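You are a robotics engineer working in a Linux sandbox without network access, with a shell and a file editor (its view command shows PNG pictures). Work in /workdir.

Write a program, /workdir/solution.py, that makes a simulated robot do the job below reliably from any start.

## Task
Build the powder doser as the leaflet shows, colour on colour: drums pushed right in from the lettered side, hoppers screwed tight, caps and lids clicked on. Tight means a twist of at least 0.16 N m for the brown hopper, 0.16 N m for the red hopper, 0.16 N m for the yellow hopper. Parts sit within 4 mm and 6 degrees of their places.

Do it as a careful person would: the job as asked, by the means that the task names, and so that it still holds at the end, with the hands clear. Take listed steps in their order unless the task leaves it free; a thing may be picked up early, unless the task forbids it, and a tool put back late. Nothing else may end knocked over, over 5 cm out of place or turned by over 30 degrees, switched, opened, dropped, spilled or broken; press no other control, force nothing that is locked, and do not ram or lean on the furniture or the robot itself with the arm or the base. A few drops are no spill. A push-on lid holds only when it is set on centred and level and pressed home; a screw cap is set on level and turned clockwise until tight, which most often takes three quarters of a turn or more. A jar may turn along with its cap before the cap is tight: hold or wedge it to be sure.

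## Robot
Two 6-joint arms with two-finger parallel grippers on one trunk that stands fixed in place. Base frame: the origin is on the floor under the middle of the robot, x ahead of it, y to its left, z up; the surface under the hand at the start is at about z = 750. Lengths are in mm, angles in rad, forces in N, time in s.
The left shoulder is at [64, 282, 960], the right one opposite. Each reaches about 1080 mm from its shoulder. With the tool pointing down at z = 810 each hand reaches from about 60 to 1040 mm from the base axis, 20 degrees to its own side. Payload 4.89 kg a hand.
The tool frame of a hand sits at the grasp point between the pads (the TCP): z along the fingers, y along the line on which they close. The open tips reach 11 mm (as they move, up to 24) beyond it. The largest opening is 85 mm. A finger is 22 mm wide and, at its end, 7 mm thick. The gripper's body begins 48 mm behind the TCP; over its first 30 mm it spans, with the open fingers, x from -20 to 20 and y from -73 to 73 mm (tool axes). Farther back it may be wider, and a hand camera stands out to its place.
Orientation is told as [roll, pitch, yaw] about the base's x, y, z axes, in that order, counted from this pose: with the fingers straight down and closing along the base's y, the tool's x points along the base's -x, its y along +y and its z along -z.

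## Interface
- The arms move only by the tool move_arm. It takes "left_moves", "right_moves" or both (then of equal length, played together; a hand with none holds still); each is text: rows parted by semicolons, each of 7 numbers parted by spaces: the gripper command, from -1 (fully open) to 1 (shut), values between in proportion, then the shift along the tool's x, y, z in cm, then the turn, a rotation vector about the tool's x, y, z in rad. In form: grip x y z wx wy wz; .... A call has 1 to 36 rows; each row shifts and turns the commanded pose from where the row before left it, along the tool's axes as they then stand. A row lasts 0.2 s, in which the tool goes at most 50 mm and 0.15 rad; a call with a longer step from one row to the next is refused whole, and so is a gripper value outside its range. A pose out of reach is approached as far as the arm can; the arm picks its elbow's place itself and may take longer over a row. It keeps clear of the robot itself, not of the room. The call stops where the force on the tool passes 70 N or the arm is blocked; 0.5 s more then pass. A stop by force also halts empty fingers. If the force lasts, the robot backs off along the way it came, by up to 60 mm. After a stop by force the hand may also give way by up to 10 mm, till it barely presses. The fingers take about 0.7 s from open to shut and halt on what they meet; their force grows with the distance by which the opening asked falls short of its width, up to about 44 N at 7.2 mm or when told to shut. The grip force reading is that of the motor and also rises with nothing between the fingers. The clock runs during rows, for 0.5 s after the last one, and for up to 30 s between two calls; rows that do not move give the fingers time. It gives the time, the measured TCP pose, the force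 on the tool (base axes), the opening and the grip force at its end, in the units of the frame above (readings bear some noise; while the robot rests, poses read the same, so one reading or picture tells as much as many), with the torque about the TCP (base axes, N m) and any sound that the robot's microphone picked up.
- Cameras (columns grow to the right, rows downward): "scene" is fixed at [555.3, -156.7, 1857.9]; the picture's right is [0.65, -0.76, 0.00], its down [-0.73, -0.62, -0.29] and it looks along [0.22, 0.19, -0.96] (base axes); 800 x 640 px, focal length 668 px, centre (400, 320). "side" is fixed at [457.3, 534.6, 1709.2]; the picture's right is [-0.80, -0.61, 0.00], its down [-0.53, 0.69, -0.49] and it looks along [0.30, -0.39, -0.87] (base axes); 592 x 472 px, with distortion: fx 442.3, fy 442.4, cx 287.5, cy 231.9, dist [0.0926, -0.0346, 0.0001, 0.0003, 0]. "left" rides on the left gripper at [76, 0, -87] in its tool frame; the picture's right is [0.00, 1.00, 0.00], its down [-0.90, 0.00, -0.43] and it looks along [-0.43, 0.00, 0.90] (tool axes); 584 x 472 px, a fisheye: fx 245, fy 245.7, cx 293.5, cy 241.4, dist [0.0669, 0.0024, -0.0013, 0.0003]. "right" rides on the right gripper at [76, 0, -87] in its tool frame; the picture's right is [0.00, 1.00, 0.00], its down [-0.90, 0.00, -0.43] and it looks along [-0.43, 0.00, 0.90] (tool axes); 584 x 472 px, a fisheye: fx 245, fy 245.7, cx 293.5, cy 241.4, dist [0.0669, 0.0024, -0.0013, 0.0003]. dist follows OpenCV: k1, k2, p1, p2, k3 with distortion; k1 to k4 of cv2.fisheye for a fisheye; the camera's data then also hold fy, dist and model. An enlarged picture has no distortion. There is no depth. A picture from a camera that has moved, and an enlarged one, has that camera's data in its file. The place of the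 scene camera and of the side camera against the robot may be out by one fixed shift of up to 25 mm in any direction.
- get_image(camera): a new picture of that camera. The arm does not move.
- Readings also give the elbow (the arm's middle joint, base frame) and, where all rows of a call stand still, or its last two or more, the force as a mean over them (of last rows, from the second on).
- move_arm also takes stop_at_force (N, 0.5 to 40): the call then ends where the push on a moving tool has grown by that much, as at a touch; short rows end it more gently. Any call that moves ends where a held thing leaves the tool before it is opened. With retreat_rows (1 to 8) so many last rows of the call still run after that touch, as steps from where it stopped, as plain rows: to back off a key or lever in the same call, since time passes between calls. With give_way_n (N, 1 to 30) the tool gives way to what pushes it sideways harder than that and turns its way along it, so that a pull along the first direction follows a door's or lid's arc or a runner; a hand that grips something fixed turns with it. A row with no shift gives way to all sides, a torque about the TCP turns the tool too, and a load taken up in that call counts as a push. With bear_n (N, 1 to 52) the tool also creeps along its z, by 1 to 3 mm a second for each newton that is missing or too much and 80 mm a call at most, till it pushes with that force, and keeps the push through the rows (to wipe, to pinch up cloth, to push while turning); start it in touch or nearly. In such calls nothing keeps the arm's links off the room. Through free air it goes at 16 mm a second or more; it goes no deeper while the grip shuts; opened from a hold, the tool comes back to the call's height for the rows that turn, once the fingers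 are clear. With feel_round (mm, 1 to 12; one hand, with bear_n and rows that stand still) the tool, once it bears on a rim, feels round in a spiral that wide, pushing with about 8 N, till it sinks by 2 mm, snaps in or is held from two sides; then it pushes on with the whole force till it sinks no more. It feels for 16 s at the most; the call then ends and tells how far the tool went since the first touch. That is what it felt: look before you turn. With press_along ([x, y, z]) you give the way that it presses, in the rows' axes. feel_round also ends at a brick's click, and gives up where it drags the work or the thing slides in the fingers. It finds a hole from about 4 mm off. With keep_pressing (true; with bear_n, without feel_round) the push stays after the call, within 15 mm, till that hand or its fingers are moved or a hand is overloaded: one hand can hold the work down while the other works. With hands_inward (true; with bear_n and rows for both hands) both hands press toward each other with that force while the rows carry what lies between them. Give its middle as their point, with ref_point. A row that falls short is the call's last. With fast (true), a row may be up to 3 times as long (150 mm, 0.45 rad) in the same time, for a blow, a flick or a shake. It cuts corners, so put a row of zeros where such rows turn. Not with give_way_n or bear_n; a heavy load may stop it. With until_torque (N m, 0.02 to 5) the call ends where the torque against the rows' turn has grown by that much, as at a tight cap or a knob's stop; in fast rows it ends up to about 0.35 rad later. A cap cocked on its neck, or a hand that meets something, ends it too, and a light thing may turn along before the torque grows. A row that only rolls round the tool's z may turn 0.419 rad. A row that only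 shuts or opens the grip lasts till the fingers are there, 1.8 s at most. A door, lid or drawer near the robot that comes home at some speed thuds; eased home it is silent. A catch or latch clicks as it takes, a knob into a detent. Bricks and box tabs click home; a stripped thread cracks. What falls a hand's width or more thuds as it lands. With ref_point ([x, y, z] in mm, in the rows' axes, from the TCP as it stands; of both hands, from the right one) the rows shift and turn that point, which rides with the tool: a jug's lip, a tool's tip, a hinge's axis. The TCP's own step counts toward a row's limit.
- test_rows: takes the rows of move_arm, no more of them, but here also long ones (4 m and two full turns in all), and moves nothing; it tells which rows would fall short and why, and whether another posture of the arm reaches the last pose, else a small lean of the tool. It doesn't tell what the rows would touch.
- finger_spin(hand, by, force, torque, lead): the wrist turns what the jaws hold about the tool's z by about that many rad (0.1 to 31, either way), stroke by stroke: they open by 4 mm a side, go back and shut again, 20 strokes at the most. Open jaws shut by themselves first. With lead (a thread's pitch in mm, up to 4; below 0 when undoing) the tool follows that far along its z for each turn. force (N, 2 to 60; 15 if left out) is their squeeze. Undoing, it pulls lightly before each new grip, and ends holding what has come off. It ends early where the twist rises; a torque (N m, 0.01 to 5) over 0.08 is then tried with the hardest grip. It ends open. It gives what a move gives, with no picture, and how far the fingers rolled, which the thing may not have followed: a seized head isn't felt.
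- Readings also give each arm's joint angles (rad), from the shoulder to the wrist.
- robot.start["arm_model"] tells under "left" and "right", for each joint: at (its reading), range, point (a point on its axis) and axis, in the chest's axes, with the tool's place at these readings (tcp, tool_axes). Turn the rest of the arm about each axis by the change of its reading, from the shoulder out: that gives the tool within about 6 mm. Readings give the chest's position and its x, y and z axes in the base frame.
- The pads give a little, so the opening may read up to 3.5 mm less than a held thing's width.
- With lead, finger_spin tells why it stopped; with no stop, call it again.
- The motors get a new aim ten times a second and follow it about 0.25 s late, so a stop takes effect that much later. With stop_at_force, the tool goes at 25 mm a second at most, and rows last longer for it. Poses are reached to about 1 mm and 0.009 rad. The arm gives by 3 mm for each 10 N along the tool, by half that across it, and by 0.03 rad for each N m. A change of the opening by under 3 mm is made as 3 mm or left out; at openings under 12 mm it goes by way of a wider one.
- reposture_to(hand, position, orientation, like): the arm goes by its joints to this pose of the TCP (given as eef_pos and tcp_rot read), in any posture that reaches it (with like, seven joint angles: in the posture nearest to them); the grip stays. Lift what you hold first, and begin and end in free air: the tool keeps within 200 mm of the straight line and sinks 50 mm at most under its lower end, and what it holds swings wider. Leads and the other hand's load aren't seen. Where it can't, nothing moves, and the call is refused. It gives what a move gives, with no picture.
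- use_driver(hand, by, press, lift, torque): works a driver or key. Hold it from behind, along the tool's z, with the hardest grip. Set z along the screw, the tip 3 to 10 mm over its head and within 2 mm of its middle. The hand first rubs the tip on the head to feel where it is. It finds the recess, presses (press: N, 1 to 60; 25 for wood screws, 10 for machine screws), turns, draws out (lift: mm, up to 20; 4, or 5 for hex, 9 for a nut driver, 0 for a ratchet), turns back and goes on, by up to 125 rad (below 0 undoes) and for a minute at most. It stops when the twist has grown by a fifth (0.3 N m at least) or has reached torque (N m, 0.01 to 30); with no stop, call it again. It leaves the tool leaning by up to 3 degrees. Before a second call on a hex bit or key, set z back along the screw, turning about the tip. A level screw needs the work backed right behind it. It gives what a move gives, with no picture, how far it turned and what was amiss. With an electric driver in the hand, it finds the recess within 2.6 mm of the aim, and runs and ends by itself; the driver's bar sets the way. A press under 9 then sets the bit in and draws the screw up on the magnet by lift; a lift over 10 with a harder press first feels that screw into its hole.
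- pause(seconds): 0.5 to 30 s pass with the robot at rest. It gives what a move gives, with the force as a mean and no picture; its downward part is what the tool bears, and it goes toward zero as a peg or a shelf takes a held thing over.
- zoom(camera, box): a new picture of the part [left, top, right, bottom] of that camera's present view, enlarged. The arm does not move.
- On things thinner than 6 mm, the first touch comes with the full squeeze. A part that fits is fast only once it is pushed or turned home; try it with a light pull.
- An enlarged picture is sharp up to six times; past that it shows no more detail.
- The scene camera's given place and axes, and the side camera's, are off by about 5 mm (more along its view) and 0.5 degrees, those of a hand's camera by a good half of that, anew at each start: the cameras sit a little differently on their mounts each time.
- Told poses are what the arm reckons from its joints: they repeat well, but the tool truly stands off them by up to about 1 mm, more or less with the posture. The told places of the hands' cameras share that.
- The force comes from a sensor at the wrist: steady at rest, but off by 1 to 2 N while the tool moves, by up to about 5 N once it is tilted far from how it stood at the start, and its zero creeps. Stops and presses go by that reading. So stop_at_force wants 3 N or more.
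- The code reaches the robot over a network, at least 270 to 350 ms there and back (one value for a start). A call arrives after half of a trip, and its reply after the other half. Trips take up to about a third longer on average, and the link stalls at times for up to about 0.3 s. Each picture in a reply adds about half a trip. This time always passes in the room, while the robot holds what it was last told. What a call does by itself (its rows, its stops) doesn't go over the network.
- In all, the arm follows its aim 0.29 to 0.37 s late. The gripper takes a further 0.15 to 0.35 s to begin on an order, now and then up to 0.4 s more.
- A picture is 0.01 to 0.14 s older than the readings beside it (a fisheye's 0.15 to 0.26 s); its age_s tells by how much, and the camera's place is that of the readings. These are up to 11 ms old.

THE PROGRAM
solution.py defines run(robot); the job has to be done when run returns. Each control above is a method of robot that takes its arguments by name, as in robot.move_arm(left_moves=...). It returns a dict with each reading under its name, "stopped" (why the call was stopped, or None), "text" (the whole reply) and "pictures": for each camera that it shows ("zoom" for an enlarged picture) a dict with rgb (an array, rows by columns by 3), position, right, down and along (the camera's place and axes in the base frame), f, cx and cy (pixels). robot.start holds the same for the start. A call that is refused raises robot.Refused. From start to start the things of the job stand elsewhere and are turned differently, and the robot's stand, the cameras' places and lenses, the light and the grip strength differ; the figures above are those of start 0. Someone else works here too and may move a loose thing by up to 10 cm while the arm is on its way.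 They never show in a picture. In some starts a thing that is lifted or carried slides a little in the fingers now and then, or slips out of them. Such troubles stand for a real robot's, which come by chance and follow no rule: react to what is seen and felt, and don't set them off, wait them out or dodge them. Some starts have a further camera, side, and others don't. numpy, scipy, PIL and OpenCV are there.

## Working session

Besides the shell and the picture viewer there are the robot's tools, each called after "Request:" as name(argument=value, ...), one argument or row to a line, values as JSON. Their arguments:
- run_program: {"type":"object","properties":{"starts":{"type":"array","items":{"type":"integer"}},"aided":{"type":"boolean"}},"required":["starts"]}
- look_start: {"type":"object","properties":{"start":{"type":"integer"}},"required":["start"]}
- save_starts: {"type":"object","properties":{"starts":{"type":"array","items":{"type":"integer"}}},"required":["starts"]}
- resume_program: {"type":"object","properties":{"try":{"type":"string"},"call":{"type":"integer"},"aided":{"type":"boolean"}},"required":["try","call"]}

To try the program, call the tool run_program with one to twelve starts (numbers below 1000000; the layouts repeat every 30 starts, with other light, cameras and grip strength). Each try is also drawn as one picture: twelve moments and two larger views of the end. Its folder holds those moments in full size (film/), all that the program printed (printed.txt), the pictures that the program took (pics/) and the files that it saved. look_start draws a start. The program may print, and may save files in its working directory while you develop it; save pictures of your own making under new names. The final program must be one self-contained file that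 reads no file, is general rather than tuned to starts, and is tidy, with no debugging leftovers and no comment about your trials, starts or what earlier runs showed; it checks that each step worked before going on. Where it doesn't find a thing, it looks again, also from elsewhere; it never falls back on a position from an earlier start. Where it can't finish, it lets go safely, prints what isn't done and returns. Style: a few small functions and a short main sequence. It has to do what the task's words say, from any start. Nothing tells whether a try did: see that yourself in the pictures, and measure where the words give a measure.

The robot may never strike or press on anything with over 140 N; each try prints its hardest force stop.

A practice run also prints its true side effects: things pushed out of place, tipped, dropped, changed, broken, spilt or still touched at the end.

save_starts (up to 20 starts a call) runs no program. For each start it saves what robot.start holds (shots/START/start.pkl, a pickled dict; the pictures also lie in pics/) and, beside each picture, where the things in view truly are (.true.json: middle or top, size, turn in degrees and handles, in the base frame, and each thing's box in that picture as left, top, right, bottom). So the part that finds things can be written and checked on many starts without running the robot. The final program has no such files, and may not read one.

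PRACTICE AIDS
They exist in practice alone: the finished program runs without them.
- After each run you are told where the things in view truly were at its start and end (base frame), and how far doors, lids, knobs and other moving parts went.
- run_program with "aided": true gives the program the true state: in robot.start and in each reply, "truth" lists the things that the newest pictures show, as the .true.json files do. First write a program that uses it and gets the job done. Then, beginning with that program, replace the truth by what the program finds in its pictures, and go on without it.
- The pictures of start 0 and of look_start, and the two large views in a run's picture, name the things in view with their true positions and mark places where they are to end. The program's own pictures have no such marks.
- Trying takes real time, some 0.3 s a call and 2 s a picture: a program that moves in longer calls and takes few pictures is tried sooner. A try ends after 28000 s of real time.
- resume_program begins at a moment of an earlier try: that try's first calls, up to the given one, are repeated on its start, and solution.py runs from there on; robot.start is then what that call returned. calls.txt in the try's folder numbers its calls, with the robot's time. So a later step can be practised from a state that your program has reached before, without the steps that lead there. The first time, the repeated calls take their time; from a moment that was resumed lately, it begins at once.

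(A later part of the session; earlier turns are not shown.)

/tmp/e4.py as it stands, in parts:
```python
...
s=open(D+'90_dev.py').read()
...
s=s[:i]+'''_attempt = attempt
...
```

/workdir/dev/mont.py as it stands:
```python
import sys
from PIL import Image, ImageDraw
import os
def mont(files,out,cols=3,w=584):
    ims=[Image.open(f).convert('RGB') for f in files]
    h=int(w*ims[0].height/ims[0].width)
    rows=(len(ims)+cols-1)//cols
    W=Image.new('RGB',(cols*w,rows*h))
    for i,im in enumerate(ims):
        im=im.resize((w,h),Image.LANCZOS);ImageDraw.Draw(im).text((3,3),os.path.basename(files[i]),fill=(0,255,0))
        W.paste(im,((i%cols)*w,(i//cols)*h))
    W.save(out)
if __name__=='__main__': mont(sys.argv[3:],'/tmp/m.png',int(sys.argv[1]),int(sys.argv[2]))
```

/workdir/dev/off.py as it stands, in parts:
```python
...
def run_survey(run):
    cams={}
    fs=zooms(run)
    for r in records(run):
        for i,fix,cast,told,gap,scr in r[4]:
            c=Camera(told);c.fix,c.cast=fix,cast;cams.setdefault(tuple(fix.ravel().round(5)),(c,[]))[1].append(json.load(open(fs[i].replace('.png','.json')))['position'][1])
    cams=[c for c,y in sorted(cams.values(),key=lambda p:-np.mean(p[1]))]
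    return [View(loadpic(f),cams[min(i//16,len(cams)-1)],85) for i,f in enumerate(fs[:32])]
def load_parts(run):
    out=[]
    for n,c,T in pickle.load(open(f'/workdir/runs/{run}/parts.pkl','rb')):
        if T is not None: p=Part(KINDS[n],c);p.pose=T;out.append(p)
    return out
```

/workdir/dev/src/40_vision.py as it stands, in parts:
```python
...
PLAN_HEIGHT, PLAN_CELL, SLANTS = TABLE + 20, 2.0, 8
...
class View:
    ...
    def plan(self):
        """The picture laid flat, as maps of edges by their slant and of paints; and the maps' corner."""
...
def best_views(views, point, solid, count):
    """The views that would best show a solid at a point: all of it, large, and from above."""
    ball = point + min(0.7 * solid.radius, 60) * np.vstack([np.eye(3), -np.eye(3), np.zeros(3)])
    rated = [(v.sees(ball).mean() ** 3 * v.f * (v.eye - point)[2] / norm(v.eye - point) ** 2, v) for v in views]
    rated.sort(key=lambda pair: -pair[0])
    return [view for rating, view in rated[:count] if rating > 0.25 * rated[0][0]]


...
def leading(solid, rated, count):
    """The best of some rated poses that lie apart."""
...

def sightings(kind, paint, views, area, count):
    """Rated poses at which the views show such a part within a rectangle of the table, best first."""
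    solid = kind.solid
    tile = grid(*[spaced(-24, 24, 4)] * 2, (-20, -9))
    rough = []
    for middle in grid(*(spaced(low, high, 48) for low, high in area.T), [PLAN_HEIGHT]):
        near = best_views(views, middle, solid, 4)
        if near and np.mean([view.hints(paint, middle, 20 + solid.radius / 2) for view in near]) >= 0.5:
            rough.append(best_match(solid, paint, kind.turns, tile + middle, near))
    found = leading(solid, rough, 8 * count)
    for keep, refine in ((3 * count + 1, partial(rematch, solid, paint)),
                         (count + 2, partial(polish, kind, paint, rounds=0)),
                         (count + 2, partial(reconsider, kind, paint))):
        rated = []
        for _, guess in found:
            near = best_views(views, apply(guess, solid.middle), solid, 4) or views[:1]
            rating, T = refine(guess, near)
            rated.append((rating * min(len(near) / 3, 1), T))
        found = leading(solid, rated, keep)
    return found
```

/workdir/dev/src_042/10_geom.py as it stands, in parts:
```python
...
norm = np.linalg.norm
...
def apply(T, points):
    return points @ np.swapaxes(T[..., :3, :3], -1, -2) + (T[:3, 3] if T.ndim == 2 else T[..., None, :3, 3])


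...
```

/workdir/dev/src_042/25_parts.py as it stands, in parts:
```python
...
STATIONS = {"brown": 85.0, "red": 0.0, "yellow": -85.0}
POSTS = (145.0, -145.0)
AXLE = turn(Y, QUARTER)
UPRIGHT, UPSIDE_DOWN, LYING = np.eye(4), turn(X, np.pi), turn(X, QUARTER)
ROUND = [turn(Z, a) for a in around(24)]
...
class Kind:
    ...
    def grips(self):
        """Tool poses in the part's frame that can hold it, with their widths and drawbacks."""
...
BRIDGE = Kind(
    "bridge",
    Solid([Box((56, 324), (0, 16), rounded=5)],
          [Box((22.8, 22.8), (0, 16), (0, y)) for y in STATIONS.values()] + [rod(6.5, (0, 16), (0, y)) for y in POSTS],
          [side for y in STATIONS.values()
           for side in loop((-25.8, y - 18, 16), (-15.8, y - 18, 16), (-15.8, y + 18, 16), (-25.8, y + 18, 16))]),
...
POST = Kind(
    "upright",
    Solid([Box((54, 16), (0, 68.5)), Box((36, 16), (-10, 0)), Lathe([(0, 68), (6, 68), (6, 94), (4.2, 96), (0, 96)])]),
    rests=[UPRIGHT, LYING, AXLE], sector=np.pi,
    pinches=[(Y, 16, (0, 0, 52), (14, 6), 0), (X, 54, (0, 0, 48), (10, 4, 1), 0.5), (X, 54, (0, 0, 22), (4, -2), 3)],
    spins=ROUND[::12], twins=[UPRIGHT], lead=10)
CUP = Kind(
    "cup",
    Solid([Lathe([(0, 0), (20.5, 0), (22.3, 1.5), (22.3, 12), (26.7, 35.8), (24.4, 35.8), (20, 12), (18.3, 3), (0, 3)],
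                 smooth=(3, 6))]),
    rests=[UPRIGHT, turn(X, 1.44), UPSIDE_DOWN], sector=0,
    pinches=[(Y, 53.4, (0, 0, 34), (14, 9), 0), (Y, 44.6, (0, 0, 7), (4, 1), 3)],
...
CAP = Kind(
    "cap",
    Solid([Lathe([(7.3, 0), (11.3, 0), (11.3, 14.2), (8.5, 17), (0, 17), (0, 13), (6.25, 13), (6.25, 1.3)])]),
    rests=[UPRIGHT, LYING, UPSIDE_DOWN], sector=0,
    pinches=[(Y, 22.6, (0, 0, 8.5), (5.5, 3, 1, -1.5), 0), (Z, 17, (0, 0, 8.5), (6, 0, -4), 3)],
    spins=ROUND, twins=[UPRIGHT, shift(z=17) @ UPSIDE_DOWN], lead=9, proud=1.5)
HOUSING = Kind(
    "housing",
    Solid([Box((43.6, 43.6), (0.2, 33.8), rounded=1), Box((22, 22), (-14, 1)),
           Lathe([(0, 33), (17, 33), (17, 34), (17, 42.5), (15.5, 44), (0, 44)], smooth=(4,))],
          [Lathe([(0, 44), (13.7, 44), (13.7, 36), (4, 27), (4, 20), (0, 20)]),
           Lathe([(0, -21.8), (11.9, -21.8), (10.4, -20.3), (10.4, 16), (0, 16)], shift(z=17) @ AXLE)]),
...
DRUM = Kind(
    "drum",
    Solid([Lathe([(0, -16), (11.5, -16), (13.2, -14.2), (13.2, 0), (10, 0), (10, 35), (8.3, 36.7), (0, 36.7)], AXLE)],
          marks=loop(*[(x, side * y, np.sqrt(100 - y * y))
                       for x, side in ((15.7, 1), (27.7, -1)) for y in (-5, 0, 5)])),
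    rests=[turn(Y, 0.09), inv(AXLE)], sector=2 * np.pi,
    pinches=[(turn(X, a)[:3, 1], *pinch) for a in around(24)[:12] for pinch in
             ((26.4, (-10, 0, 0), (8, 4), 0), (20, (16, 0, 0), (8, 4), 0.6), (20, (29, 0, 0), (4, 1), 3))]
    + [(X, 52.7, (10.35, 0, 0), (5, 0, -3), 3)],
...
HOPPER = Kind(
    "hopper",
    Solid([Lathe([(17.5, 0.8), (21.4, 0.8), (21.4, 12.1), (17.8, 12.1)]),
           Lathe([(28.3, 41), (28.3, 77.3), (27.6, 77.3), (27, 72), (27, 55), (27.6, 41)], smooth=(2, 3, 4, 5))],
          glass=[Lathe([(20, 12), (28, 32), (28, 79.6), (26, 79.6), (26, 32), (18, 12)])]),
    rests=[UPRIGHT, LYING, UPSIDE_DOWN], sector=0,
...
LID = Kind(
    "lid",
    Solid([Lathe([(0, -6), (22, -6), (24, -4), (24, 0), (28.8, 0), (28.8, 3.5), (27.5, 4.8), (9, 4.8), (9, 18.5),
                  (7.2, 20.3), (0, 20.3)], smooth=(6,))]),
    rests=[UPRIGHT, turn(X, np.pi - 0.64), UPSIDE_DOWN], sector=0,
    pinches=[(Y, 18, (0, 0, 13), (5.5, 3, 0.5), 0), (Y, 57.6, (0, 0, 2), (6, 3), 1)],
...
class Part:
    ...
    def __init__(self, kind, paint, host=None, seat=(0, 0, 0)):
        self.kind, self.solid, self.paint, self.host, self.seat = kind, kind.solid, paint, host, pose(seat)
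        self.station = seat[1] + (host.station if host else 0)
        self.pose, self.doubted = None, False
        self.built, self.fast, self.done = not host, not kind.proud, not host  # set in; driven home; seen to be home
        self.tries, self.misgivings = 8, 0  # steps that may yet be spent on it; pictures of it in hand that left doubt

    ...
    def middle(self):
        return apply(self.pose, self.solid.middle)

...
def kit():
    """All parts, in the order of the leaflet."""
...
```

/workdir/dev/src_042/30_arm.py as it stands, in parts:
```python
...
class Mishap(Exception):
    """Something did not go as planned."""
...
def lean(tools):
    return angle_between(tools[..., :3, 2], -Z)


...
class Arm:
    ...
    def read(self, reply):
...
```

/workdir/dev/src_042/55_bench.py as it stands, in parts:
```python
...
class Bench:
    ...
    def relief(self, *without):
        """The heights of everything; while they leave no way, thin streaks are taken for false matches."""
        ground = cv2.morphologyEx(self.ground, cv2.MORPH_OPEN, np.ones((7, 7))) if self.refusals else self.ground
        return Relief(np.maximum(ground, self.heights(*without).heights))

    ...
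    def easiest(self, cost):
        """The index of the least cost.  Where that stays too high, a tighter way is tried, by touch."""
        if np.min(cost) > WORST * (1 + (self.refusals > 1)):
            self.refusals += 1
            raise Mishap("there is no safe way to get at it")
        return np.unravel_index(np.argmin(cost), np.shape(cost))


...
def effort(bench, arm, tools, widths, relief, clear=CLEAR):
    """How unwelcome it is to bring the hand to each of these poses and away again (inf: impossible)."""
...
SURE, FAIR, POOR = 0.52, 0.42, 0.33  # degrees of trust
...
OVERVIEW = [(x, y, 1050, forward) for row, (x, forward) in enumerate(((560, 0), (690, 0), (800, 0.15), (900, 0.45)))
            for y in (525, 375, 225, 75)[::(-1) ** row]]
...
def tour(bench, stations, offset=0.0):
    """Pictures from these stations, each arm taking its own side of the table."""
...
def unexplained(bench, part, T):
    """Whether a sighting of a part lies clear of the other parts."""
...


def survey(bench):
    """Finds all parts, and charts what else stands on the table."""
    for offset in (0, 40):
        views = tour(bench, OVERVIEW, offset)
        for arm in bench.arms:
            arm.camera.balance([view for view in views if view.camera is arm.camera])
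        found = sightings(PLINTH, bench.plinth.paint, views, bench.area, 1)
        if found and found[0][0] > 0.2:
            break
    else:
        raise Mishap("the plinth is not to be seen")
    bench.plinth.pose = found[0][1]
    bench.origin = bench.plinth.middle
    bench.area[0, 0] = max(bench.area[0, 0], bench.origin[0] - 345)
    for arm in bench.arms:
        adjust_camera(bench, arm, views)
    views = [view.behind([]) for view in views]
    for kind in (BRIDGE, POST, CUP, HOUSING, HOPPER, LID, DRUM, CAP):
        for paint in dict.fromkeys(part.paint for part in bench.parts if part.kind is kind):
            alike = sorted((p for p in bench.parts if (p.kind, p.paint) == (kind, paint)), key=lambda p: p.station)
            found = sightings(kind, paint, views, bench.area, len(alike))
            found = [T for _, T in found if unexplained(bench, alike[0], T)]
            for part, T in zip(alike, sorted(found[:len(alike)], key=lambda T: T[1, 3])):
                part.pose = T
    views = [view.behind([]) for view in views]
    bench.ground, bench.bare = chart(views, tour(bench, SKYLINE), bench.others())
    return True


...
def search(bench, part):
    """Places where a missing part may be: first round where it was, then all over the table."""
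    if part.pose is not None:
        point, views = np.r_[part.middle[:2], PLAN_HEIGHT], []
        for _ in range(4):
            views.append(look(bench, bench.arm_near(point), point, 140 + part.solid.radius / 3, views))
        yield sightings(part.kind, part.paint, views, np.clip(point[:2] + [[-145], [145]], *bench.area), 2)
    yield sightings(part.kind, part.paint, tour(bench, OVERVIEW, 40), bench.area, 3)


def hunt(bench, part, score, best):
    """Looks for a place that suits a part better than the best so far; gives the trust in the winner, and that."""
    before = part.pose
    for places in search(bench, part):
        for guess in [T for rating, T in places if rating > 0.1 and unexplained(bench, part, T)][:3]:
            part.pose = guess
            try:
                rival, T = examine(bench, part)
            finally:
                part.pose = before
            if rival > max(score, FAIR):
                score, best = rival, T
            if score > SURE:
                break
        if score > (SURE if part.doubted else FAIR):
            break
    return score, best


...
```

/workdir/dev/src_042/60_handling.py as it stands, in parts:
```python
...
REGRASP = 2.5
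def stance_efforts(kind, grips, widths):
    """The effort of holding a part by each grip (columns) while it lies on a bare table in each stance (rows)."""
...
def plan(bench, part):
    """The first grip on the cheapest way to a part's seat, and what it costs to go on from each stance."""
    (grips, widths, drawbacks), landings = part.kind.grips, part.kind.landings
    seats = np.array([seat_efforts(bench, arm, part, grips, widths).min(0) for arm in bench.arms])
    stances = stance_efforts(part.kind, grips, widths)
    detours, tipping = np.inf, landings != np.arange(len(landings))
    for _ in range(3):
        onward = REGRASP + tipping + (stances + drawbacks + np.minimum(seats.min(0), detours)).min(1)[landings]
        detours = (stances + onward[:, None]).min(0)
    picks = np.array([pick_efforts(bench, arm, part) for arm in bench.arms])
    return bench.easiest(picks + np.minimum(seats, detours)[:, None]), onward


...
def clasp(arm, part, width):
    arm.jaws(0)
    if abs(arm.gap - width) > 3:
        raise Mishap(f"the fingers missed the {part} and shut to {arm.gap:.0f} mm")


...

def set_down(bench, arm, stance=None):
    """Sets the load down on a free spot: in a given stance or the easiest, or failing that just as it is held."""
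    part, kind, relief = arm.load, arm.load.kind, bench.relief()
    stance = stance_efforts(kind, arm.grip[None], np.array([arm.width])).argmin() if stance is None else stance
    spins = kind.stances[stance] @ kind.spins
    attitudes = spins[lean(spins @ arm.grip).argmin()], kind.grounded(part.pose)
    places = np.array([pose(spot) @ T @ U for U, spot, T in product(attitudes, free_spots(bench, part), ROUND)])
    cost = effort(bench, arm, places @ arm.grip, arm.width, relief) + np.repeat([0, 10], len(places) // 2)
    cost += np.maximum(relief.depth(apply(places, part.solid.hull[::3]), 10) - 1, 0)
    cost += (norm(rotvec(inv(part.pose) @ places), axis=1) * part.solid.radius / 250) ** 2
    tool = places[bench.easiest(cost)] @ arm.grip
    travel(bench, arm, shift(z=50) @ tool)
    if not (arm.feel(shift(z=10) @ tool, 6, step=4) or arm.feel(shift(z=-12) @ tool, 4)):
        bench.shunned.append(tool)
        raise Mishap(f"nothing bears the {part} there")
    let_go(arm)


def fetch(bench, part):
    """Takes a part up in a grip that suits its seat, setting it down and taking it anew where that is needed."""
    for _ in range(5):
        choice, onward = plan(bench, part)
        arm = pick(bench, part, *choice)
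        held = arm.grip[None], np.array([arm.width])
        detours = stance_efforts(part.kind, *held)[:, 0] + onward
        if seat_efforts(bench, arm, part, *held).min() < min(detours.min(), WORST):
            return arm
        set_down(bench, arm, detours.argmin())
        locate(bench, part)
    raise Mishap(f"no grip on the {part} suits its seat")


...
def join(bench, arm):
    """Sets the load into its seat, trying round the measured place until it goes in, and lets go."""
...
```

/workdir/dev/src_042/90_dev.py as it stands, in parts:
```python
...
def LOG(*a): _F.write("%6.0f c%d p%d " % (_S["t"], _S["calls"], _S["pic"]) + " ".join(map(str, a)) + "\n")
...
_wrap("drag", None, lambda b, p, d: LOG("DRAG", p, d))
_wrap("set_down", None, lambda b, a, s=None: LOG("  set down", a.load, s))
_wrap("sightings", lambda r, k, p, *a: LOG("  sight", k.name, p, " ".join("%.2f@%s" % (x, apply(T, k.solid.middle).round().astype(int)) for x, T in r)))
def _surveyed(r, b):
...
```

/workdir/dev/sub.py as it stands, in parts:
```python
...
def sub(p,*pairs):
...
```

```bash
cd /workdir; export OMP_NUM_THREADS=1; python - <<'E'
exec(open('/workdir/dev/sub.py').read())
sub('25_parts.py', "((26.4, (-10, 0, 0), (8, 4), 0),", "((26.4, (-13, 0, 0), (8, 4), 0),")
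sub('40_vision.py', '''def sightings(kind, paint, views, area, count):
    """Rated poses at which the views show such a part within a rectangle of the table, best first."""
''', '''def sightings(kind, paint, views, area, count, plausible=lambda T: True):
    """Rated poses at which the views show such a part within a rectangle of the table, best first."""
''',
'''    found = leading(solid, rough, 8 * count)
    for keep, refine in ((3 * count + 1, partial(rematch, solid, paint)),
                         (count + 2, partial(polish, kind, paint, rounds=0)),
                         (count + 2, partial(reconsider, kind, paint))):
        rated = []
        for _, guess in found:
            near = best_views(views, apply(guess, solid.middle), solid, 4) or views[:1]
            rating, T = refine(guess, near)
            rated.append((rating * min(len(near) / 3, 1), T))
        found = leading(solid, rated, keep)
    return found
''', '''
    def refined(refine, found, keep):
        rated = []
        for _, guess in found:
            near = best_views(views, apply(guess, solid.middle), solid, 4) or views[:1]
            rating, T = refine(guess, near)
            rated.append((rating * min(len(near) / 3, 1), T))
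        return leading(solid, [(rating, T) for rating, T in rated if plausible(T)], keep)

    matched = refined(partial(rematch, solid, paint), leading(solid, rough, 6 * count + 6), 3 * count + 1)
    fitted = refined(partial(polish, kind, paint, rounds=0), matched, count + 1)
    askew = [(0, T) for _, T in matched[:count + 1]]  # a part that stands tilted fits badly at first
    return refined(partial(reconsider, kind, paint), leading(solid, fitted + askew, 2 * count + 2), count + 2)
''')
sub('55_bench.py', '''            found = sightings(kind, paint, views, bench.area, len(alike))
            found = [T for _, T in found if unexplained(bench, alike[0], T)]
            for part, T in zip(alike, sorted(found[:len(alike)], key=lambda T: T[1, 3])):
''', '''            found = sightings(kind, paint, views, bench.area, len(alike), partial(unexplained, bench, alike[0]))
            for part, T in zip(alike, sorted((T for _, T in found[:len(alike)]), key=lambda T: T[1, 3])):
''',
'''    if part.pose is not None:
        point, views = np.r_[part.middle[:2], PLAN_HEIGHT], []''', '''    find = partial(sightings, part.kind, part.paint, plausible=partial(unexplained, bench, part))
    if part.pose is not None:
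        point, views = np.r_[part.middle[:2], PLAN_HEIGHT], []''',
'''        yield sightings(part.kind, part.paint, views, np.clip(point[:2] + [[-145], [145]], *bench.area), 2)
    yield sightings(part.kind, part.paint, tour(bench, OVERVIEW, 40), bench.area, 3)
''', '''        yield find(views, np.clip(point[:2] + [[-145], [145]], *bench.area), 2)
    yield find(tour(bench, OVERVIEW, 40), bench.area, 3)
''',
"[T for rating, T in places if rating > 0.1 and unexplained(bench, part, T)][:3]", "[T for rating, T in places[:3] if rating > 0.1]",
"        if score > (SURE if part.doubted else FAIR):", "        if score > (SURE if part.doubted or part.tries < TRIES else FAIR):")
sub('25_parts.py', "self.tries, self.misgivings = 8, 0  # steps that may yet be spent on it; pictures of it in hand that left doubt",
 "self.tries, self.misgivings = TRIES, 0  # steps left to spend on it; pictures of it in hand that left doubt",
 "POSTS = (145.0, -145.0)\n", "POSTS = (145.0, -145.0)\nTRIES = 8\n")
sub('60_handling.py', '''    if abs(arm.gap - width) > 3:
        raise Mishap(f"the fingers missed''', '''    if not -3 < arm.gap - width < 1.5:
        raise Mishap(f"the fingers missed''',
'''    """The first grip on the cheapest way to a part's seat, and what it costs to go on from each stance."""''',
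'''    """The first grip on the cheapest way to a part's seat; the costs of going on, by stance and by next grip."""''',
'''        onward = REGRASP + tipping + (stances + drawbacks + np.minimum(seats.min(0), detours)).min(1)[landings]
        detours = (stances + onward[:, None]).min(0)
''', '''        sequels = drawbacks + np.minimum(seats.min(0), detours)
        onward = REGRASP + tipping + (stances + sequels).min(1)[landings]
        detours = (stances + onward[:, None]).min(0)
''',
'''    return bench.easiest(picks + np.minimum(seats, detours)[:, None]), onward
''', '''    return bench.easiest(picks + np.minimum(seats, detours)[:, None]), onward, sequels


def regrip_efforts(bench, kind, stance, places, sequels):
    """How much harder than from the best of them it is to go on with a part from each of these places."""
    (grips, widths, _), relief = kind.grips, bench.relief()
    best = np.argsort(stance_efforts(kind, grips, widths)[stance] + sequels)[:16]
    holds = np.array(kind.spins)[:, None] @ grips[best]
    tools = places[:, None] @ holds[lean(places[0] @ holds).argmin(0), range(len(best))]
    cost = np.min([effort(bench, arm, tools, widths[best], relief) + sequels[best] for arm in bench.arms], (0, 2))
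    return np.clip(np.minimum(cost, 99) - min(cost.min(), 99), 0, 6)
''',
'''def set_down(bench, arm, stance=None):''', '''def set_down(bench, arm, stance=None, sequels=None):''',
'''    tool = places[bench.easiest(cost)] @ arm.grip
''', '''    if sequels is not None:
        cost[:len(cost) // 2] += regrip_efforts(bench, kind, stance, places[:len(cost) // 2], sequels)
    tool = places[bench.easiest(cost)] @ arm.grip
''',
"choice, onward = plan(bench, part)", "choice, onward, sequels = plan(bench, part)",
"set_down(bench, arm, detours.argmin())", "set_down(bench, arm, detours.argmin(), sequels)")
sub('90_dev.py', "lambda b, a, s=None: LOG", "lambda b, a, s=None, q=None: LOG", "lambda r, k, p, *a: LOG(\"  sight\"", "lambda r, k, p, *a, **o: LOG(\"  sight\"")
E
cat dev/mock.py | cut -c1-240
cat > /tmp/s1.py <<'E'
exec(open('/workdir/dev/off.py').read())
class B(Bench):
    def __init__(s):
        s.parts=kit(); s.arms=[]
for run in sys.argv[1:]:
    sv=run_survey(run);P=load_parts(run);t=time.process_time();b=B();b.parts[0].pose=P[0].pose
    area=np.array([(max(420,P[0].middle[0]-345),-660.),(1160,660)]);out=[run]
    for kind in (BRIDGE, POST, CUP, HOUSING, HOPPER, LID, DRUM, CAP):
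        for paint in dict.fromkeys(part.paint for part in b.parts if part.kind is kind):
            alike=[p for p in b.parts if (p.kind,p.paint)==(kind,paint)]
            f=sightings(kind,paint,sv,area,len(alike),partial(unexplained,b,alike[0]))
            for p,(x,T) in zip(alike,f): p.pose=T
            out.append(kind.name[:3]+' '+' '.join(('%.2f%s' if i<len(alike) else '(%.2f%s)')%(x,'' if any(p.kind is kind and norm(p.middle-apply(T,kind.solid.middle))<8 for p in P) else '@%d,%d'%tuple(apply(T,kind.solid.middle)[:2]) if i<len(alike) else '') for i,(x,T) in enumerate(f[:len(alike)+1])))
    print(' | '.join(out),'cpu %.0f'%(time.process_time()-t),flush=True)
E
python /tmp/s1.py 042_start21 042_start25 > /tmp/a.txt & python /tmp/s1.py 041_start43 042_start28 > /tmp/b.txt; wait; cat /tmp/a.txt /tmp/b.txt
```

```text
exec(open('/workdir/dev/off.py').read())
import traceback
class Refused(Exception): pass
class Mock:
    Refused=Refused
    def __init__(s,start):
        s.start=FakeRobot(start).start;s.state={k:v for k,v in s.start.items() if k!='pictures'};s.calls=s.rows=s.pics=0;s.stop={'left':0,'right':0}
    def reply(s,**k): s.calls+=1;return {**s.state,'stopped':None,'text':'',**k}
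    def move_arm(s,left_moves=None,right_moves=None,**o):
        n='left' if left_moves else 'right';T=pose(s.state[n+'_eef_pos'],Rotation.from_euler('xyz',s.state[n+'_tcp_rot']).as_matrix()@DOWN)
        for row in (left_moves or right_moves).split(';'):
            v=np.array(row.split(),float);assert norm(v[1:4])<=5 and norm(v[4:])<=.15,v;s.rows+=1
            T=T@pose(v[1:4]*10,Rotation.from_rotvec(v[4:]).as_matrix())
            if not np.isfinite(Posture(1 if n=='left' else -1,T).strain): print('   !unreachable row',n,show(T))
        s.state[n+'_eef_pos']=T[:3,3];s.state[n+'_tcp_rot']=Rotation.from_matrix(T[:3,:3]@DOWN.T).as_euler('xyz')
        g=(1-v[0])*42.5
        if g>1: s.stop[n]=0
        s.state[n+'_finger_gap']=max(g,s.stop[n])
        return s.reply(text="heard: snap" if 'bear_n' in o else '')
    def finger_spin(s,**k): return s.reply(stopped='torque asked')
class Dummy:
    def __init__(s,arm): s.eye=(arm.pose@arm.camera.mount)[:3,3]
    def behind(s,x): return s
def _pic(arm,points,margin=12): arm.robot.pics+=1;return Dummy(arm)
Arm.picture=_pic
def refit(*a): return True
def weigh_up(*a): pass
def examine(bench,part):
    arm,views=bench.arm_near(part.middle),[]
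    for _ in range(2): views.append(look(bench,arm,part.middle,part.solid.radius,views))
    if part.kind is LID and abs(part.pose[2,2]-np.cos(1.25))<.05: LOG.append('!tips');return .6,shift(*part.middle[:2],TABLE)@LID.stances[0]
    return .6,part.pose
_clasp=clasp
def clasp(arm,part,width): arm.robot.stop[arm.name]=width;_clasp(arm,part,width)
_pinch=pinch
def pinch(bench,arm,part): _pinch(bench,arm,part);part.fast=True;part.sink()
def _feel(arm,goal,force,step=1.5):
    f=sys._getframe(1).f_code.co_name
    if f=='set_down' and step==4: arm.move(goal,step=step);return False
    if f=='set_down': goal=shift(z=12)@goal
    if f=='poke': goal=shift(x=-4)@goal
    if f=='join' and arm.load.kind is not DRUM: goal=shift(z=3)@goal
    if f=='press': goal=shift(z=7)@goal
    arm.move(goal,step=step);return f in('set_down','press','join')
Arm.feel=_feel
_easiest=Bench.easiest
LOG=[]
def easiest(b,cost):
    f=sys._getframe(1).f_code.co_name
    if f!='look' or np.min(cost)>4.5: LOG.append('%s %.1f'%(f,np.min(cost)))
    return _easiest(b,cost)
Bench.easiest=easiest
_pick=pick
def pick(bench,part,*c):
    arm=_pick(bench,part,*c);LOG.append('[%s w%.0f l%.2f]'%(arm.name[0],arm.width,lean(arm.pose)));return arm
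_go=Arm.go
def go(arm,*goals,**o):
    if sys._getframe(1).f_code.co_name=='travel':
        l=sys._getframe(1).f_locals;r=[arm.pose,*goals];way=np.vstack([arm.between(a,b,np.linspace(0,1,30)) for a,b in zip(r,r[1:])])
        d=l['relief'].depth(apply(way,l['points']),4).max();k=links_depth(arm.posture(way),l['relief']).max()
        if d>-5 or k>0:
            P=apply(way,l['points']).reshape(-1,3);q=P[(l['relief'].grown(4)[Relief.cells(P)]-P[:,2]).argmax()]
            LOG.append('!route(%s %.0f %.0f at %s via %s)'%(sys._getframe(2).f_code.co_name,d,k,q.round(),[T[:3,3].round().tolist() for T in r]))
    _go(arm,*goals,**o)
Arm.go=go
_outlook=outlook
def outlook(b,a,T):
    r=_outlook(b,a,T);d=(r-T)[:3,3];OUT.setdefault(a.load.kind.name,[]).append('%d/%d'%(round(d[0]),round(d[2])));return r
OUT={}
_drag=drag
def drag(b,p,d): LOG.append('DRAG %s %.0f'%(p,d));_drag(b,p,d)
_attempt=attempt
def attempt(bench,step,*a):
    r=_attempt(bench,step,*a)
    t=' '.join(LOG)
    if t and (VERBOSE or '!' in t or 'DRAG' in t or 'look' in t or bench.troubles or max([float(x) for x in t.split() if x.replace('.','').isdigit()])>2.5): print('  ',a[0] if a else '',r,t)
    LOG.clear();return r
def survey(bench):
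    found=found_parts(START);bench.ground,bench.bare=pickle.load(open(f'/workdir/dev/found/chart{START}.pkl','rb'))
    for key in {(p.kind,p.paint) for p in bench.parts}:
        A=sorted([p for p in bench.parts if (p.kind,p.paint)==key],key=lambda p:p.station);B=sorted([p for p in found if (p.kind,p.paint)==key],key=lambda p:p.pose[1,3])
        for a,b in zip(A,B): a.pose=b.pose;a.rating=.5
    if 'flip' in sys.argv:
        for p,k in zip(bench.parts[-3:],(1,2,2)): p.pose=shift(*p.middle[:2],p.hull[:,2].min())@LID.grounded(LID.rests[k])
    bench.origin=bench.plinth.middle
    for arm in bench.arms: arm.move(arm.rest)
    return True
VERBOSE='v' in sys.argv
for START in [int(a) for a in sys.argv[1:] if a.isdigit()]:
    r=Mock(START);t=time.time();print('START',START);run(r);print('  ',{k:' '.join(v) for k,v in OUT.items()});OUT.clear();print('  calls',r.calls,'rows',r.rows,'pics',r.pics,'cpu %.0f'%(time.time()-t))
042_start21 | bri 0.65 (0.47) | upr 0.52 0.50 (0.26) | cup 0.52 0.52 0.46@897,179 (0.36) | hou 0.48 (0.15) | hou 0.39 (0.17) | hou 0.53 (0.22) | hop 0.46 (0.18) | hop 0.34 (0.14) | hop 0.43 (0.18) | lid 0.57 | lid 0.48 (0.20) | lid 0.66 | dru 0.71 0.69 0.60 (0.35) | cap 0.60 0.46 cpu 101
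042_start25 | bri 0.57 (0.34) | upr 0.60 0.49 (0.29) | cup 0.63 0.50 0.47 (0.31) | hou 0.47 (0.18) | hou 0.39 | hou 0.53 (0.22) | hop 0.40 (0.17) | hop 0.32 (0.17) | hop 0.53 (0.23) | lid 0.56 | lid 0.53 (0.15) | lid 0.68 | dru 0.74 0.71 0.62 (0.38) | cap 0.52 0.51 (0.31) cpu 88
041_start43 | bri 0.66 (0.44) | upr 0.54 0.53 (0.33) | cup 0.58 0.57 0.56 (0.32) | hou 0.51 (0.19) | hou 0.42 (0.19) | hou 0.53 (0.14) | hop 0.30 (0.18) | hop 0.44 (0.21) | hop 0.45 (0.12) | lid 0.56 (0.14) | lid 0.59 | lid 0.40@644,-390 (0.20) | dru 0.70 0.68 0.64 (0.35) | cap 0.54 0.40 (0.29) cpu 84
042_start28 | bri 0.49 (0.43) | upr 0.58 0.52 (0.25) | cup 0.62 0.59 0.49 (0.31) | hou 0.46 (0.25) | hou 0.44 | hou 0.55 (0.22) | hop 0.48 (0.19) | hop 0.40 (0.18) | hop 0.45 (0.19) | lid 0.59 | lid 0.58 (0.18) | lid 0.60 | dru 0.72 0.68 0.63 (0.43) | cap 0.56 0.47 (0.27) cpu 82
```

```bash
cd /workdir; export OMP_NUM_THREADS=1; cat dev/t_drop.py | cut -c1-220; for s in 20 22 24 25 26 29; do echo == $s; grep "MISHAP\|BUG\|DOUBT\|heard.*thud\|crack" runs/042_start$s/log.txt | cut -c1-200; grep "seat .* \(hopper\|lid\)" runs/042_start$s/log.txt | grep "fast True" | awk '{$1="";$2="";$3="";print}' | tr -s ' ' | sed 's/out.aside.angle//;s/fast True//;s/seat//' | tr '\n' ';'; echo; grep -c "torque asked" runs/042_start$s/log.txt; done; grep "finger_spin" runs/042_start20/log.txt | cut -c1-420
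```

```text
exec(open('/workdir/dev/off.py').read())
def scene(run,kind):
    s=int(run.split('start')[1]);b=Bench.__new__(Bench);r=FakeRobot(s);r.Refused=Exception;Bench.__init__(b,r)
    c=np.load(f'/workdir/runs/{run}/chart.npz');b.ground,b.bare=c['ground'],c['bare']
    P=pickle.load(open(f'/workdir/runs/{run}/parts.pkl','rb'))
    for p,(n,c,T) in zip(b.parts,P): p.pose=T
    b.plinth.pose=shift(min(810-b.plinth.pose[0,3],0))@b.plinth.pose
    mine=[p for p in b.parts if p.kind is kind][-1]
    for p in b.parts[1:]:
        if p is mine: break
        p.pose=p.goal();p.built=p.done=True
    return b,mine
def drops(b,part,n,rng):
    H=b.relief(part);out=[];k=part.kind;x0,y0=b.plinth.middle[:2]
    while len(out)<n:
        T=turn(Z,rng.uniform(0,7))@k.grounded(k.rests[rng.integers(len(k.rests))]@k.twins[rng.integers(len(k.twins))])
        xy=np.array([x0+rng.normal(-40,90),y0+rng.normal(0,220)]);z=H.heights[Relief.cells(xy)]
        if z>767 or abs(xy[1])>560 or xy[0]<x0-300: continue
        hull=apply(T,k.solid.hull);T0=shift(*xy,z)
        if H.depth(apply(T0,hull),0)>1: continue
        a=rng.uniform(0,7);d=np.array([np.cos(a),np.sin(a),0])
        for _ in range(int(rng.uniform(0,60))):
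            if H.depth(apply(T0,hull)+2*d,0)>1: break
            T0=pose(2*d)@T0
        T0[2,3]=max(H.heights[Relief.cells(T0[:3,3])],750);T0[2,3]+=max(H.depth(apply(T0,hull),0),0)
        out.append(T0@T)
    return out
if __name__=='__main__':
  for kind in [KINDS[a] for a in sys.argv[1:]]:
    rng=np.random.default_rng(1);res=[];t=time.time()
    for run in ('034_start10','034_start16','034_start7'):
        b,part=scene(run,kind)
        for T in drops(b,part,25,rng):
            part.pose=T;c=min(pick_efforts(b,a,part).min() for a in b.arms)
            res.append((c,*(part.middle-b.plinth.pose[:3,3]),T[2,2]))
    res=np.array(res);print(kind.name,len(kind.grips[0]),'grips; >5 %.2f >12 %.2f >25 %.2f'%tuple((res[:,0]>x).mean() for x in (5,12,25)),'%.0fs'%(time.time()-t))
    print('   ',' '.join('%.0f@(%.0f,%.0f,%.0f|%.1f)'%tuple(r) for r in res[res[:,0]>12]),flush=True)
== 20
  red hopper  [-0.52 0.16 0.2 ] ;  brown hopper  [-0.71 0.31 0.66] ;  yellow hopper  [-0.96 0.37 0.3 ] ;  red lid  [1.37 0.14 0.24] ;  brown lid  [1.11 0.08 0.26] ;  yellow lid  [1.55 0.32 0.39] ;
3
== 22
  red hopper  [-0.17 0.21 0.39] ;  brown hopper  [-0.04 0.3 0.31] ;  yellow hopper  [-1.13 0.52 0.24] ;  red lid  [0.91 0.24 0.38] ;  brown lid  [1.05 0.21 0.26] ;  yellow lid  [2.11 0.21 0.34] ;
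3
== 24
  1427 c647 p209 MISHAP the drum slipped out of the fingers
  1432 c650 p209 MISHAP freeing something slipped in the right hand
  red hopper  [-0.23 0.51 0.27] ;  brown hopper  [-0.36 0.38 0.17] ;  yellow hopper  [-0.94 0.3 0.22] ;  red lid  [0.83 0.34 0.24] ;  brown lid  [1.46 0.04 0.16] ;  yellow lid  [1.23 0.41 0.12] ;
3
== 25
   943 c441 p164 MISHAP there is no safe way to get at it
  red hopper  [-0.43 0.19 0.15] ;  brown hopper  [-0.17 0.22 0.37] ;  yellow hopper  [-0.31 0.46 0.15] ;  red lid  [0.79 0.22 0.13] ;  brown lid  [0.94 0.29 0.22] ;  yellow lid  [1.28 0.23 0.15] ;
3
== 26
  1990 c835 p261 MISHAP the brown lid is not where it was
  red hopper  [-1.02 0.2 0.17] ;  brown hopper  [-0.37 0.14 0.24] ;  yellow hopper  [-0.76 0.77 0.2 ] ;  red lid  [1.3 0.18 0.27] ;  brown lid  [1.19 0.2 0.07] ;  yellow lid  [1.25 0.39 0.27] ;
3
== 29
  red hopper  [-0.6 0.43 0.31] ;  brown hopper  [-0.24 0.28 0.12] ;  yellow hopper  [-0.52 0.98 0.21] ;  red lid  [1.45 0.09 0.38] ;  brown lid  [0.54 0.26 0.03] ;  yellow lid  [1.35 0.06 0.33] ;
3
  1577 c708 p226      finger_spin {'hand': 'right', 'by': 7, 'force': 30, 'torque': 0.3, 'lead': 3} None fingers rolled: 6.999 | strokes: 4
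  1604 c709 p226      finger_spin {'hand': 'right', 'by': 7, 'force': 30, 'torque': 0.3, 'lead': 3} the twist at the wrist rose to the torque asked for fingers rolled: 2.234 | strokes: 4
  1754 c758 p238      finger_spin {'hand': 'left', 'by': 7, 'force': 30, 'torque': 0.3, 'lead': 3} None fingers rolled: 6.999 | strokes: 4
  1781 c759 p238      finger_spin {'hand': 'left', 'by': 7, 'force': 30, 'torque': 0.3, 'lead': 3} the twist at the wrist rose to the torque asked for fingers rolled: 2.217 | strokes: 4
  1954 c815 p256      finger_spin {'hand': 'right', 'by': 7, 'force': 30, 'torque': 0.3, 'lead': 3} None fingers rolled: 6.999 | strokes: 4
  1981 c816 p256      finger_spin {'hand': 'right', 'by': 7, 'force': 30, 'torque': 0.3, 'lead': 3} the twist at the wrist rose to the torque asked for fingers rolled: 2.391 | strokes: 4
```

```bash
cd /workdir; python - <<'E'
from PIL import Image, ImageDraw
import glob
W=Image.new('RGB',(1500,940))
for k,s in enumerate((20,22,24,25,26,29)):
    f=sorted(glob.glob(f'/workdir/runs/042_start{s}/film/*.png'))[-1]
    i=Image.open(f).crop((70,0,570,400)).resize((500,400)); ImageDraw.Draw(i).text((3,3),str(s),fill=(0,255,0)); W.paste(i,(500*(k%3),400*(k//3)))
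W.crop((0,0,1500,800)).save('/tmp/m.png')
E
```

```text
(no output)
```

View /tmp/m.png

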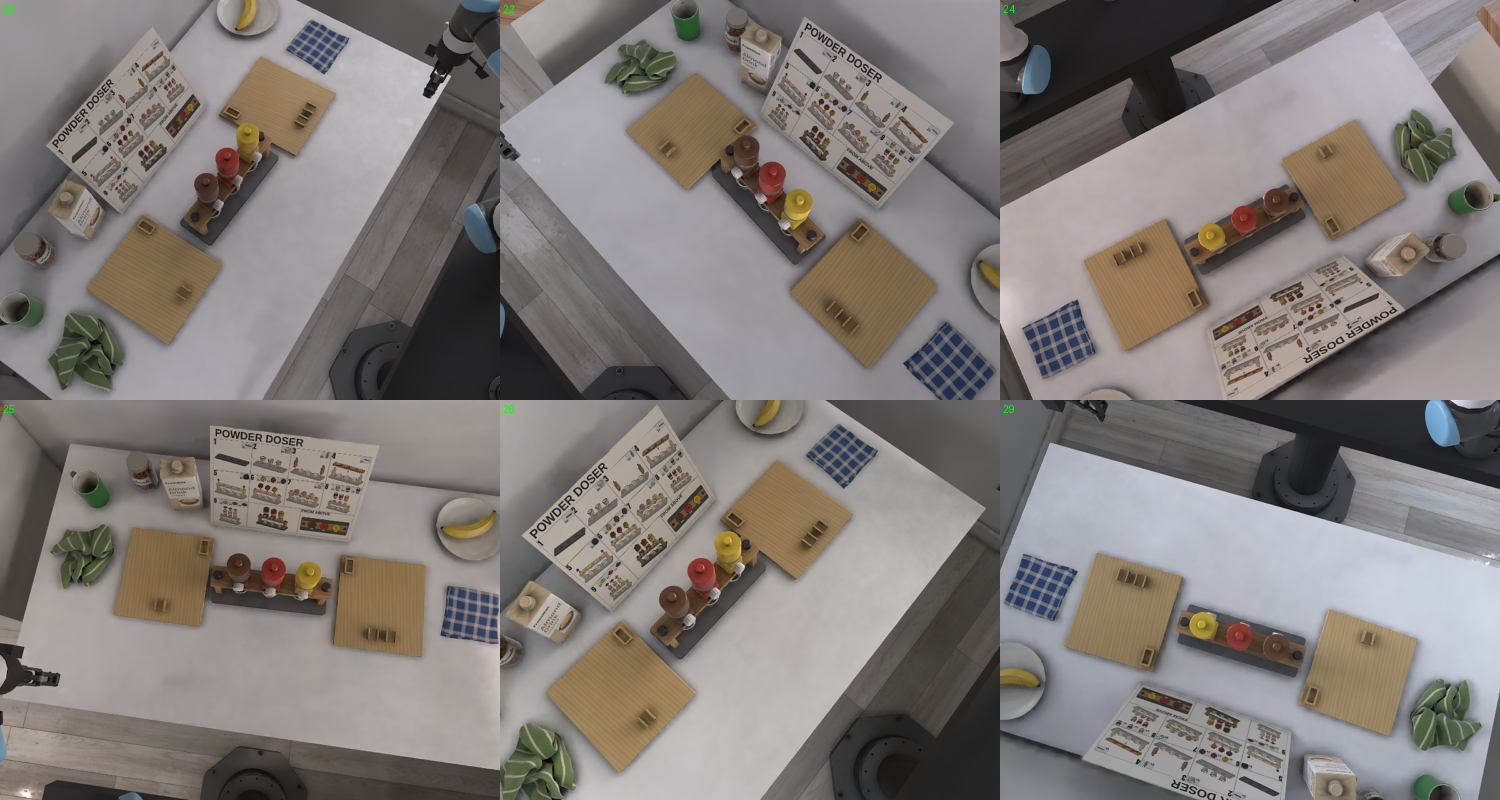

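```bash
cd /workdir; for f in runs/04[12]_*/log.txt; do echo -n "$(basename $(dirname $f)): start "; grep -B1 "cost plan" $f | grep "examine drum" | sed 's/.*\] \[ *\([-0-9.]*\) .*moved.*/\1/' | tr '\n' ' '; echo -n " end "; grep -B1 "seat drum.*True" $f | grep examine | tail -3 | sed 's/.*\] \[ *\([-0-9.]*\) .*moved.*/\1/' | tr '\n' ' '; echo; done; awk '/STEP advance drum 85/{f=1} f' runs/042_start25/log.txt | head -32 | cut -c1-170
```

```text
041_start30: start -0.2 -0.3 0.3  end 0.1 -0.3 2.5 
041_start31: start 0.4 0. 0.5  end -0.3 0. -0.4 
041_start35: start -0. -0.6 0.4  end 0.3 -0.1 0. 
041_start36: start -0.1 0.4 -0.1  end -0.5 -0.4 -0.2 
041_start38: start -137.6 101.7 1.7  end -140.2 -0. -0.7 
041_start39: start  end 
041_start40: start  end 
041_start41: start 0.3 0.2 -0.  end -0.1 0.8 -0. 
041_start43: start 6.2 0.1 0.6  end -0.6 -0. -0.5 
041_start44: start -5.7 -0.2 0.1  end -0. 0.1 -0.1 
042_start20: start 0.3 -0.1 0.  end 21.9 -0.3 0.4 
042_start21: start  end 
042_start22: start 103.8 59.2 0.1 -0.1  end 59.7 -0.4 1.3 
042_start23: start 0.3 0.2 -0.2  end -0.2 -0.8 -0.4 
042_start24: start -0.8 -1.1 0.5 -0.2  end -0.1 0.5 -0.9 
042_start25: start -0.1 -100.3 0.1  end -0.2 0.1 0.1 
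042_start26: start 0. -0.7 -0.2  end -0.3 -0.3 -0.2 
042_start27: start  end 
042_start28: start -0.1 -0.2 -6.2  end -0.9 
042_start29: start -0. -0.1 -0.1 -0.2  end 0.2 -0.3 0.4 
  1280 c572 p198 STEP advance drum 85.0 wall 1968 cpu 209
  1303 c580 p202   examine drum r0.55 n4 [552.5 352.2 762.4] [-100.3    4.8  -62.3] moved 209.5 
  1303 c580 p202   cost plan 2.5
  1308 c582 p203   refit drum True r0.61 n182 moved [ 0.2  0.2 -0. ] 0.3 
  1315 c585 p203   clasp left drum gap 25.6/26.4 lean 0.12 [546.9 359.9 779.2] F [0.8 0.1 1.6]
  1320 c587 p203   lifted [ 0. -0. 42.]
  1320 c588 p204   in hand drum r0.57  slid [-1.2 -0.3  0.2] [ 0.  -0.7 -0.2] 
  1320 c588 p204   cost join 2.3
  1320 c588 p204   outlook [150.   0.  70.] lean 0.09
  1328 c591 p205   refit cap True r0.77 n107 moved [ 0.  -0.1  0.1] 0.0 
  1336 c594 p205   clasp right bridge gap 56.0/56.0 lean 0.40 [754.8 -96.2 857.6] F [-0.6 -0.1  0.3]
  1339 c596 p206   in hand drum r0.60  slid [0.9 0.6 0.1] [ 0.  -0.  -0.2] 
  1339 c596 p206   refit brown housing True r0.74 n308 moved [-0.5  0.2 -0.1] 0.5 
  1344 c599 p207   in hand drum r0.73  slid [ 0.7 -0.1 -1.3] [ 0.  -0.1 -0. ] 
  1344 c599 p207   refit brown housing True r0.69 n384 moved [0.  0.  0.1] 0.2 
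  1352 c601 p207   feel join False short [-0.6 -0.1  0.1] F [-0.2  0.   0.6] lean 0.10 [11.75  1.49  0.46]
  1356 c603 p207 STEP advance drum 85.0 wall 2080 cpu 213
  1371 c610 p209   refit brown housing True r0.67 n675 moved [ 0.4 -0.4  0.2] 0.9 
  1371 c610 p209   examine drum r0.66 n2 [715.5 141.2 867.5] [-99.6  -2.9   0.7] moved 5.7 
  1371 c610 p209   seat drum out/aside/angle [11.54  0.87  3.03] fast False
  1378 c613 p210   refit cap True r0.79 n106 moved [-0.4  0.1  0.1] 0.0 
  1386 c616 p210   clasp right bridge gap 56.0/56.0 lean 0.41 [754.1 -96.2 856.7] F [-0.1 -0.2  0.3]
  1388 c618 p211   refit brown housing True r0.73 n324 moved [-0.2  0.4 -0. ] 0.0 
  1408 c626 p211   did pinch left drum True [-0.2   0.71  0.05]
  1408 c626 p211 STEP advance drum 85.0 wall 2163 cpu 214
  1425 c633 p213   refit brown housing True r0.70 n566 moved [-0.4 -0.1 -0.2] 0.4 
  1425 c633 p213   examine drum r0.68 n2 [726.7 141.2 867.5] [-99.7  -0.2   1.8] moved 4.9 
  1425 c633 p213   seat drum out/aside/angle [-0.21  0.42  0.55] fast True
  1425 c633 p213 STEP advance drum -85.0 wall 2177 cpu 215
  1438 c638 p215   examine drum r0.78 n2 [ 644.2 -294.8  775.8] [ 0.1 -0.6 -0.1] moved 2.8 
  1438 c638 p215   cost plan 1.6
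  1444 c640 p216   refit drum True r0.77 n197 moved [-0.2 -0.1 -0. ] 0.1 
```

```bash
cd /workdir; ls *.png dev/*.png 2>/dev/null | head -20; ls runs | head -20 | tr '\n' ' '; ls runs/001*/pics runs/002*/pics | head -40
```

```text
002_start0 003_start0 004_start14 005_start14 006_start14 007_start14 008_start14 009_start14 010_start14 011_start14 012_start14 013_start14 014_start14 015_start14 016_start14 017_start14 018_start14 019_start14 020_start14 021_start14 runs/002_start0/pics:
000_left.json
000_left.png
000_right.json
000_right.png
000_scene.json
000_scene.png
000_side.json
000_side.png
001_zoom.json
001_zoom.png
002_zoom.json
002_zoom.png
003_zoom.json
003_zoom.png
004_zoom.json
004_zoom.png
005_zoom.json
005_zoom.png
006_zoom.json
006_zoom.png
007_zoom.json
007_zoom.png
008_zoom.json
008_zoom.png
009_zoom.json
009_zoom.png
010_zoom.json
010_zoom.png
011_zoom.json
011_zoom.pngls: cannot access 'runs/001*/pics': No such file or directory
```

```bash
cd /workdir; python dev/mont.py 3 460 $(ls runs/002_start0/pics/*zoom.png | head -6)
```

```text
(no output)
```

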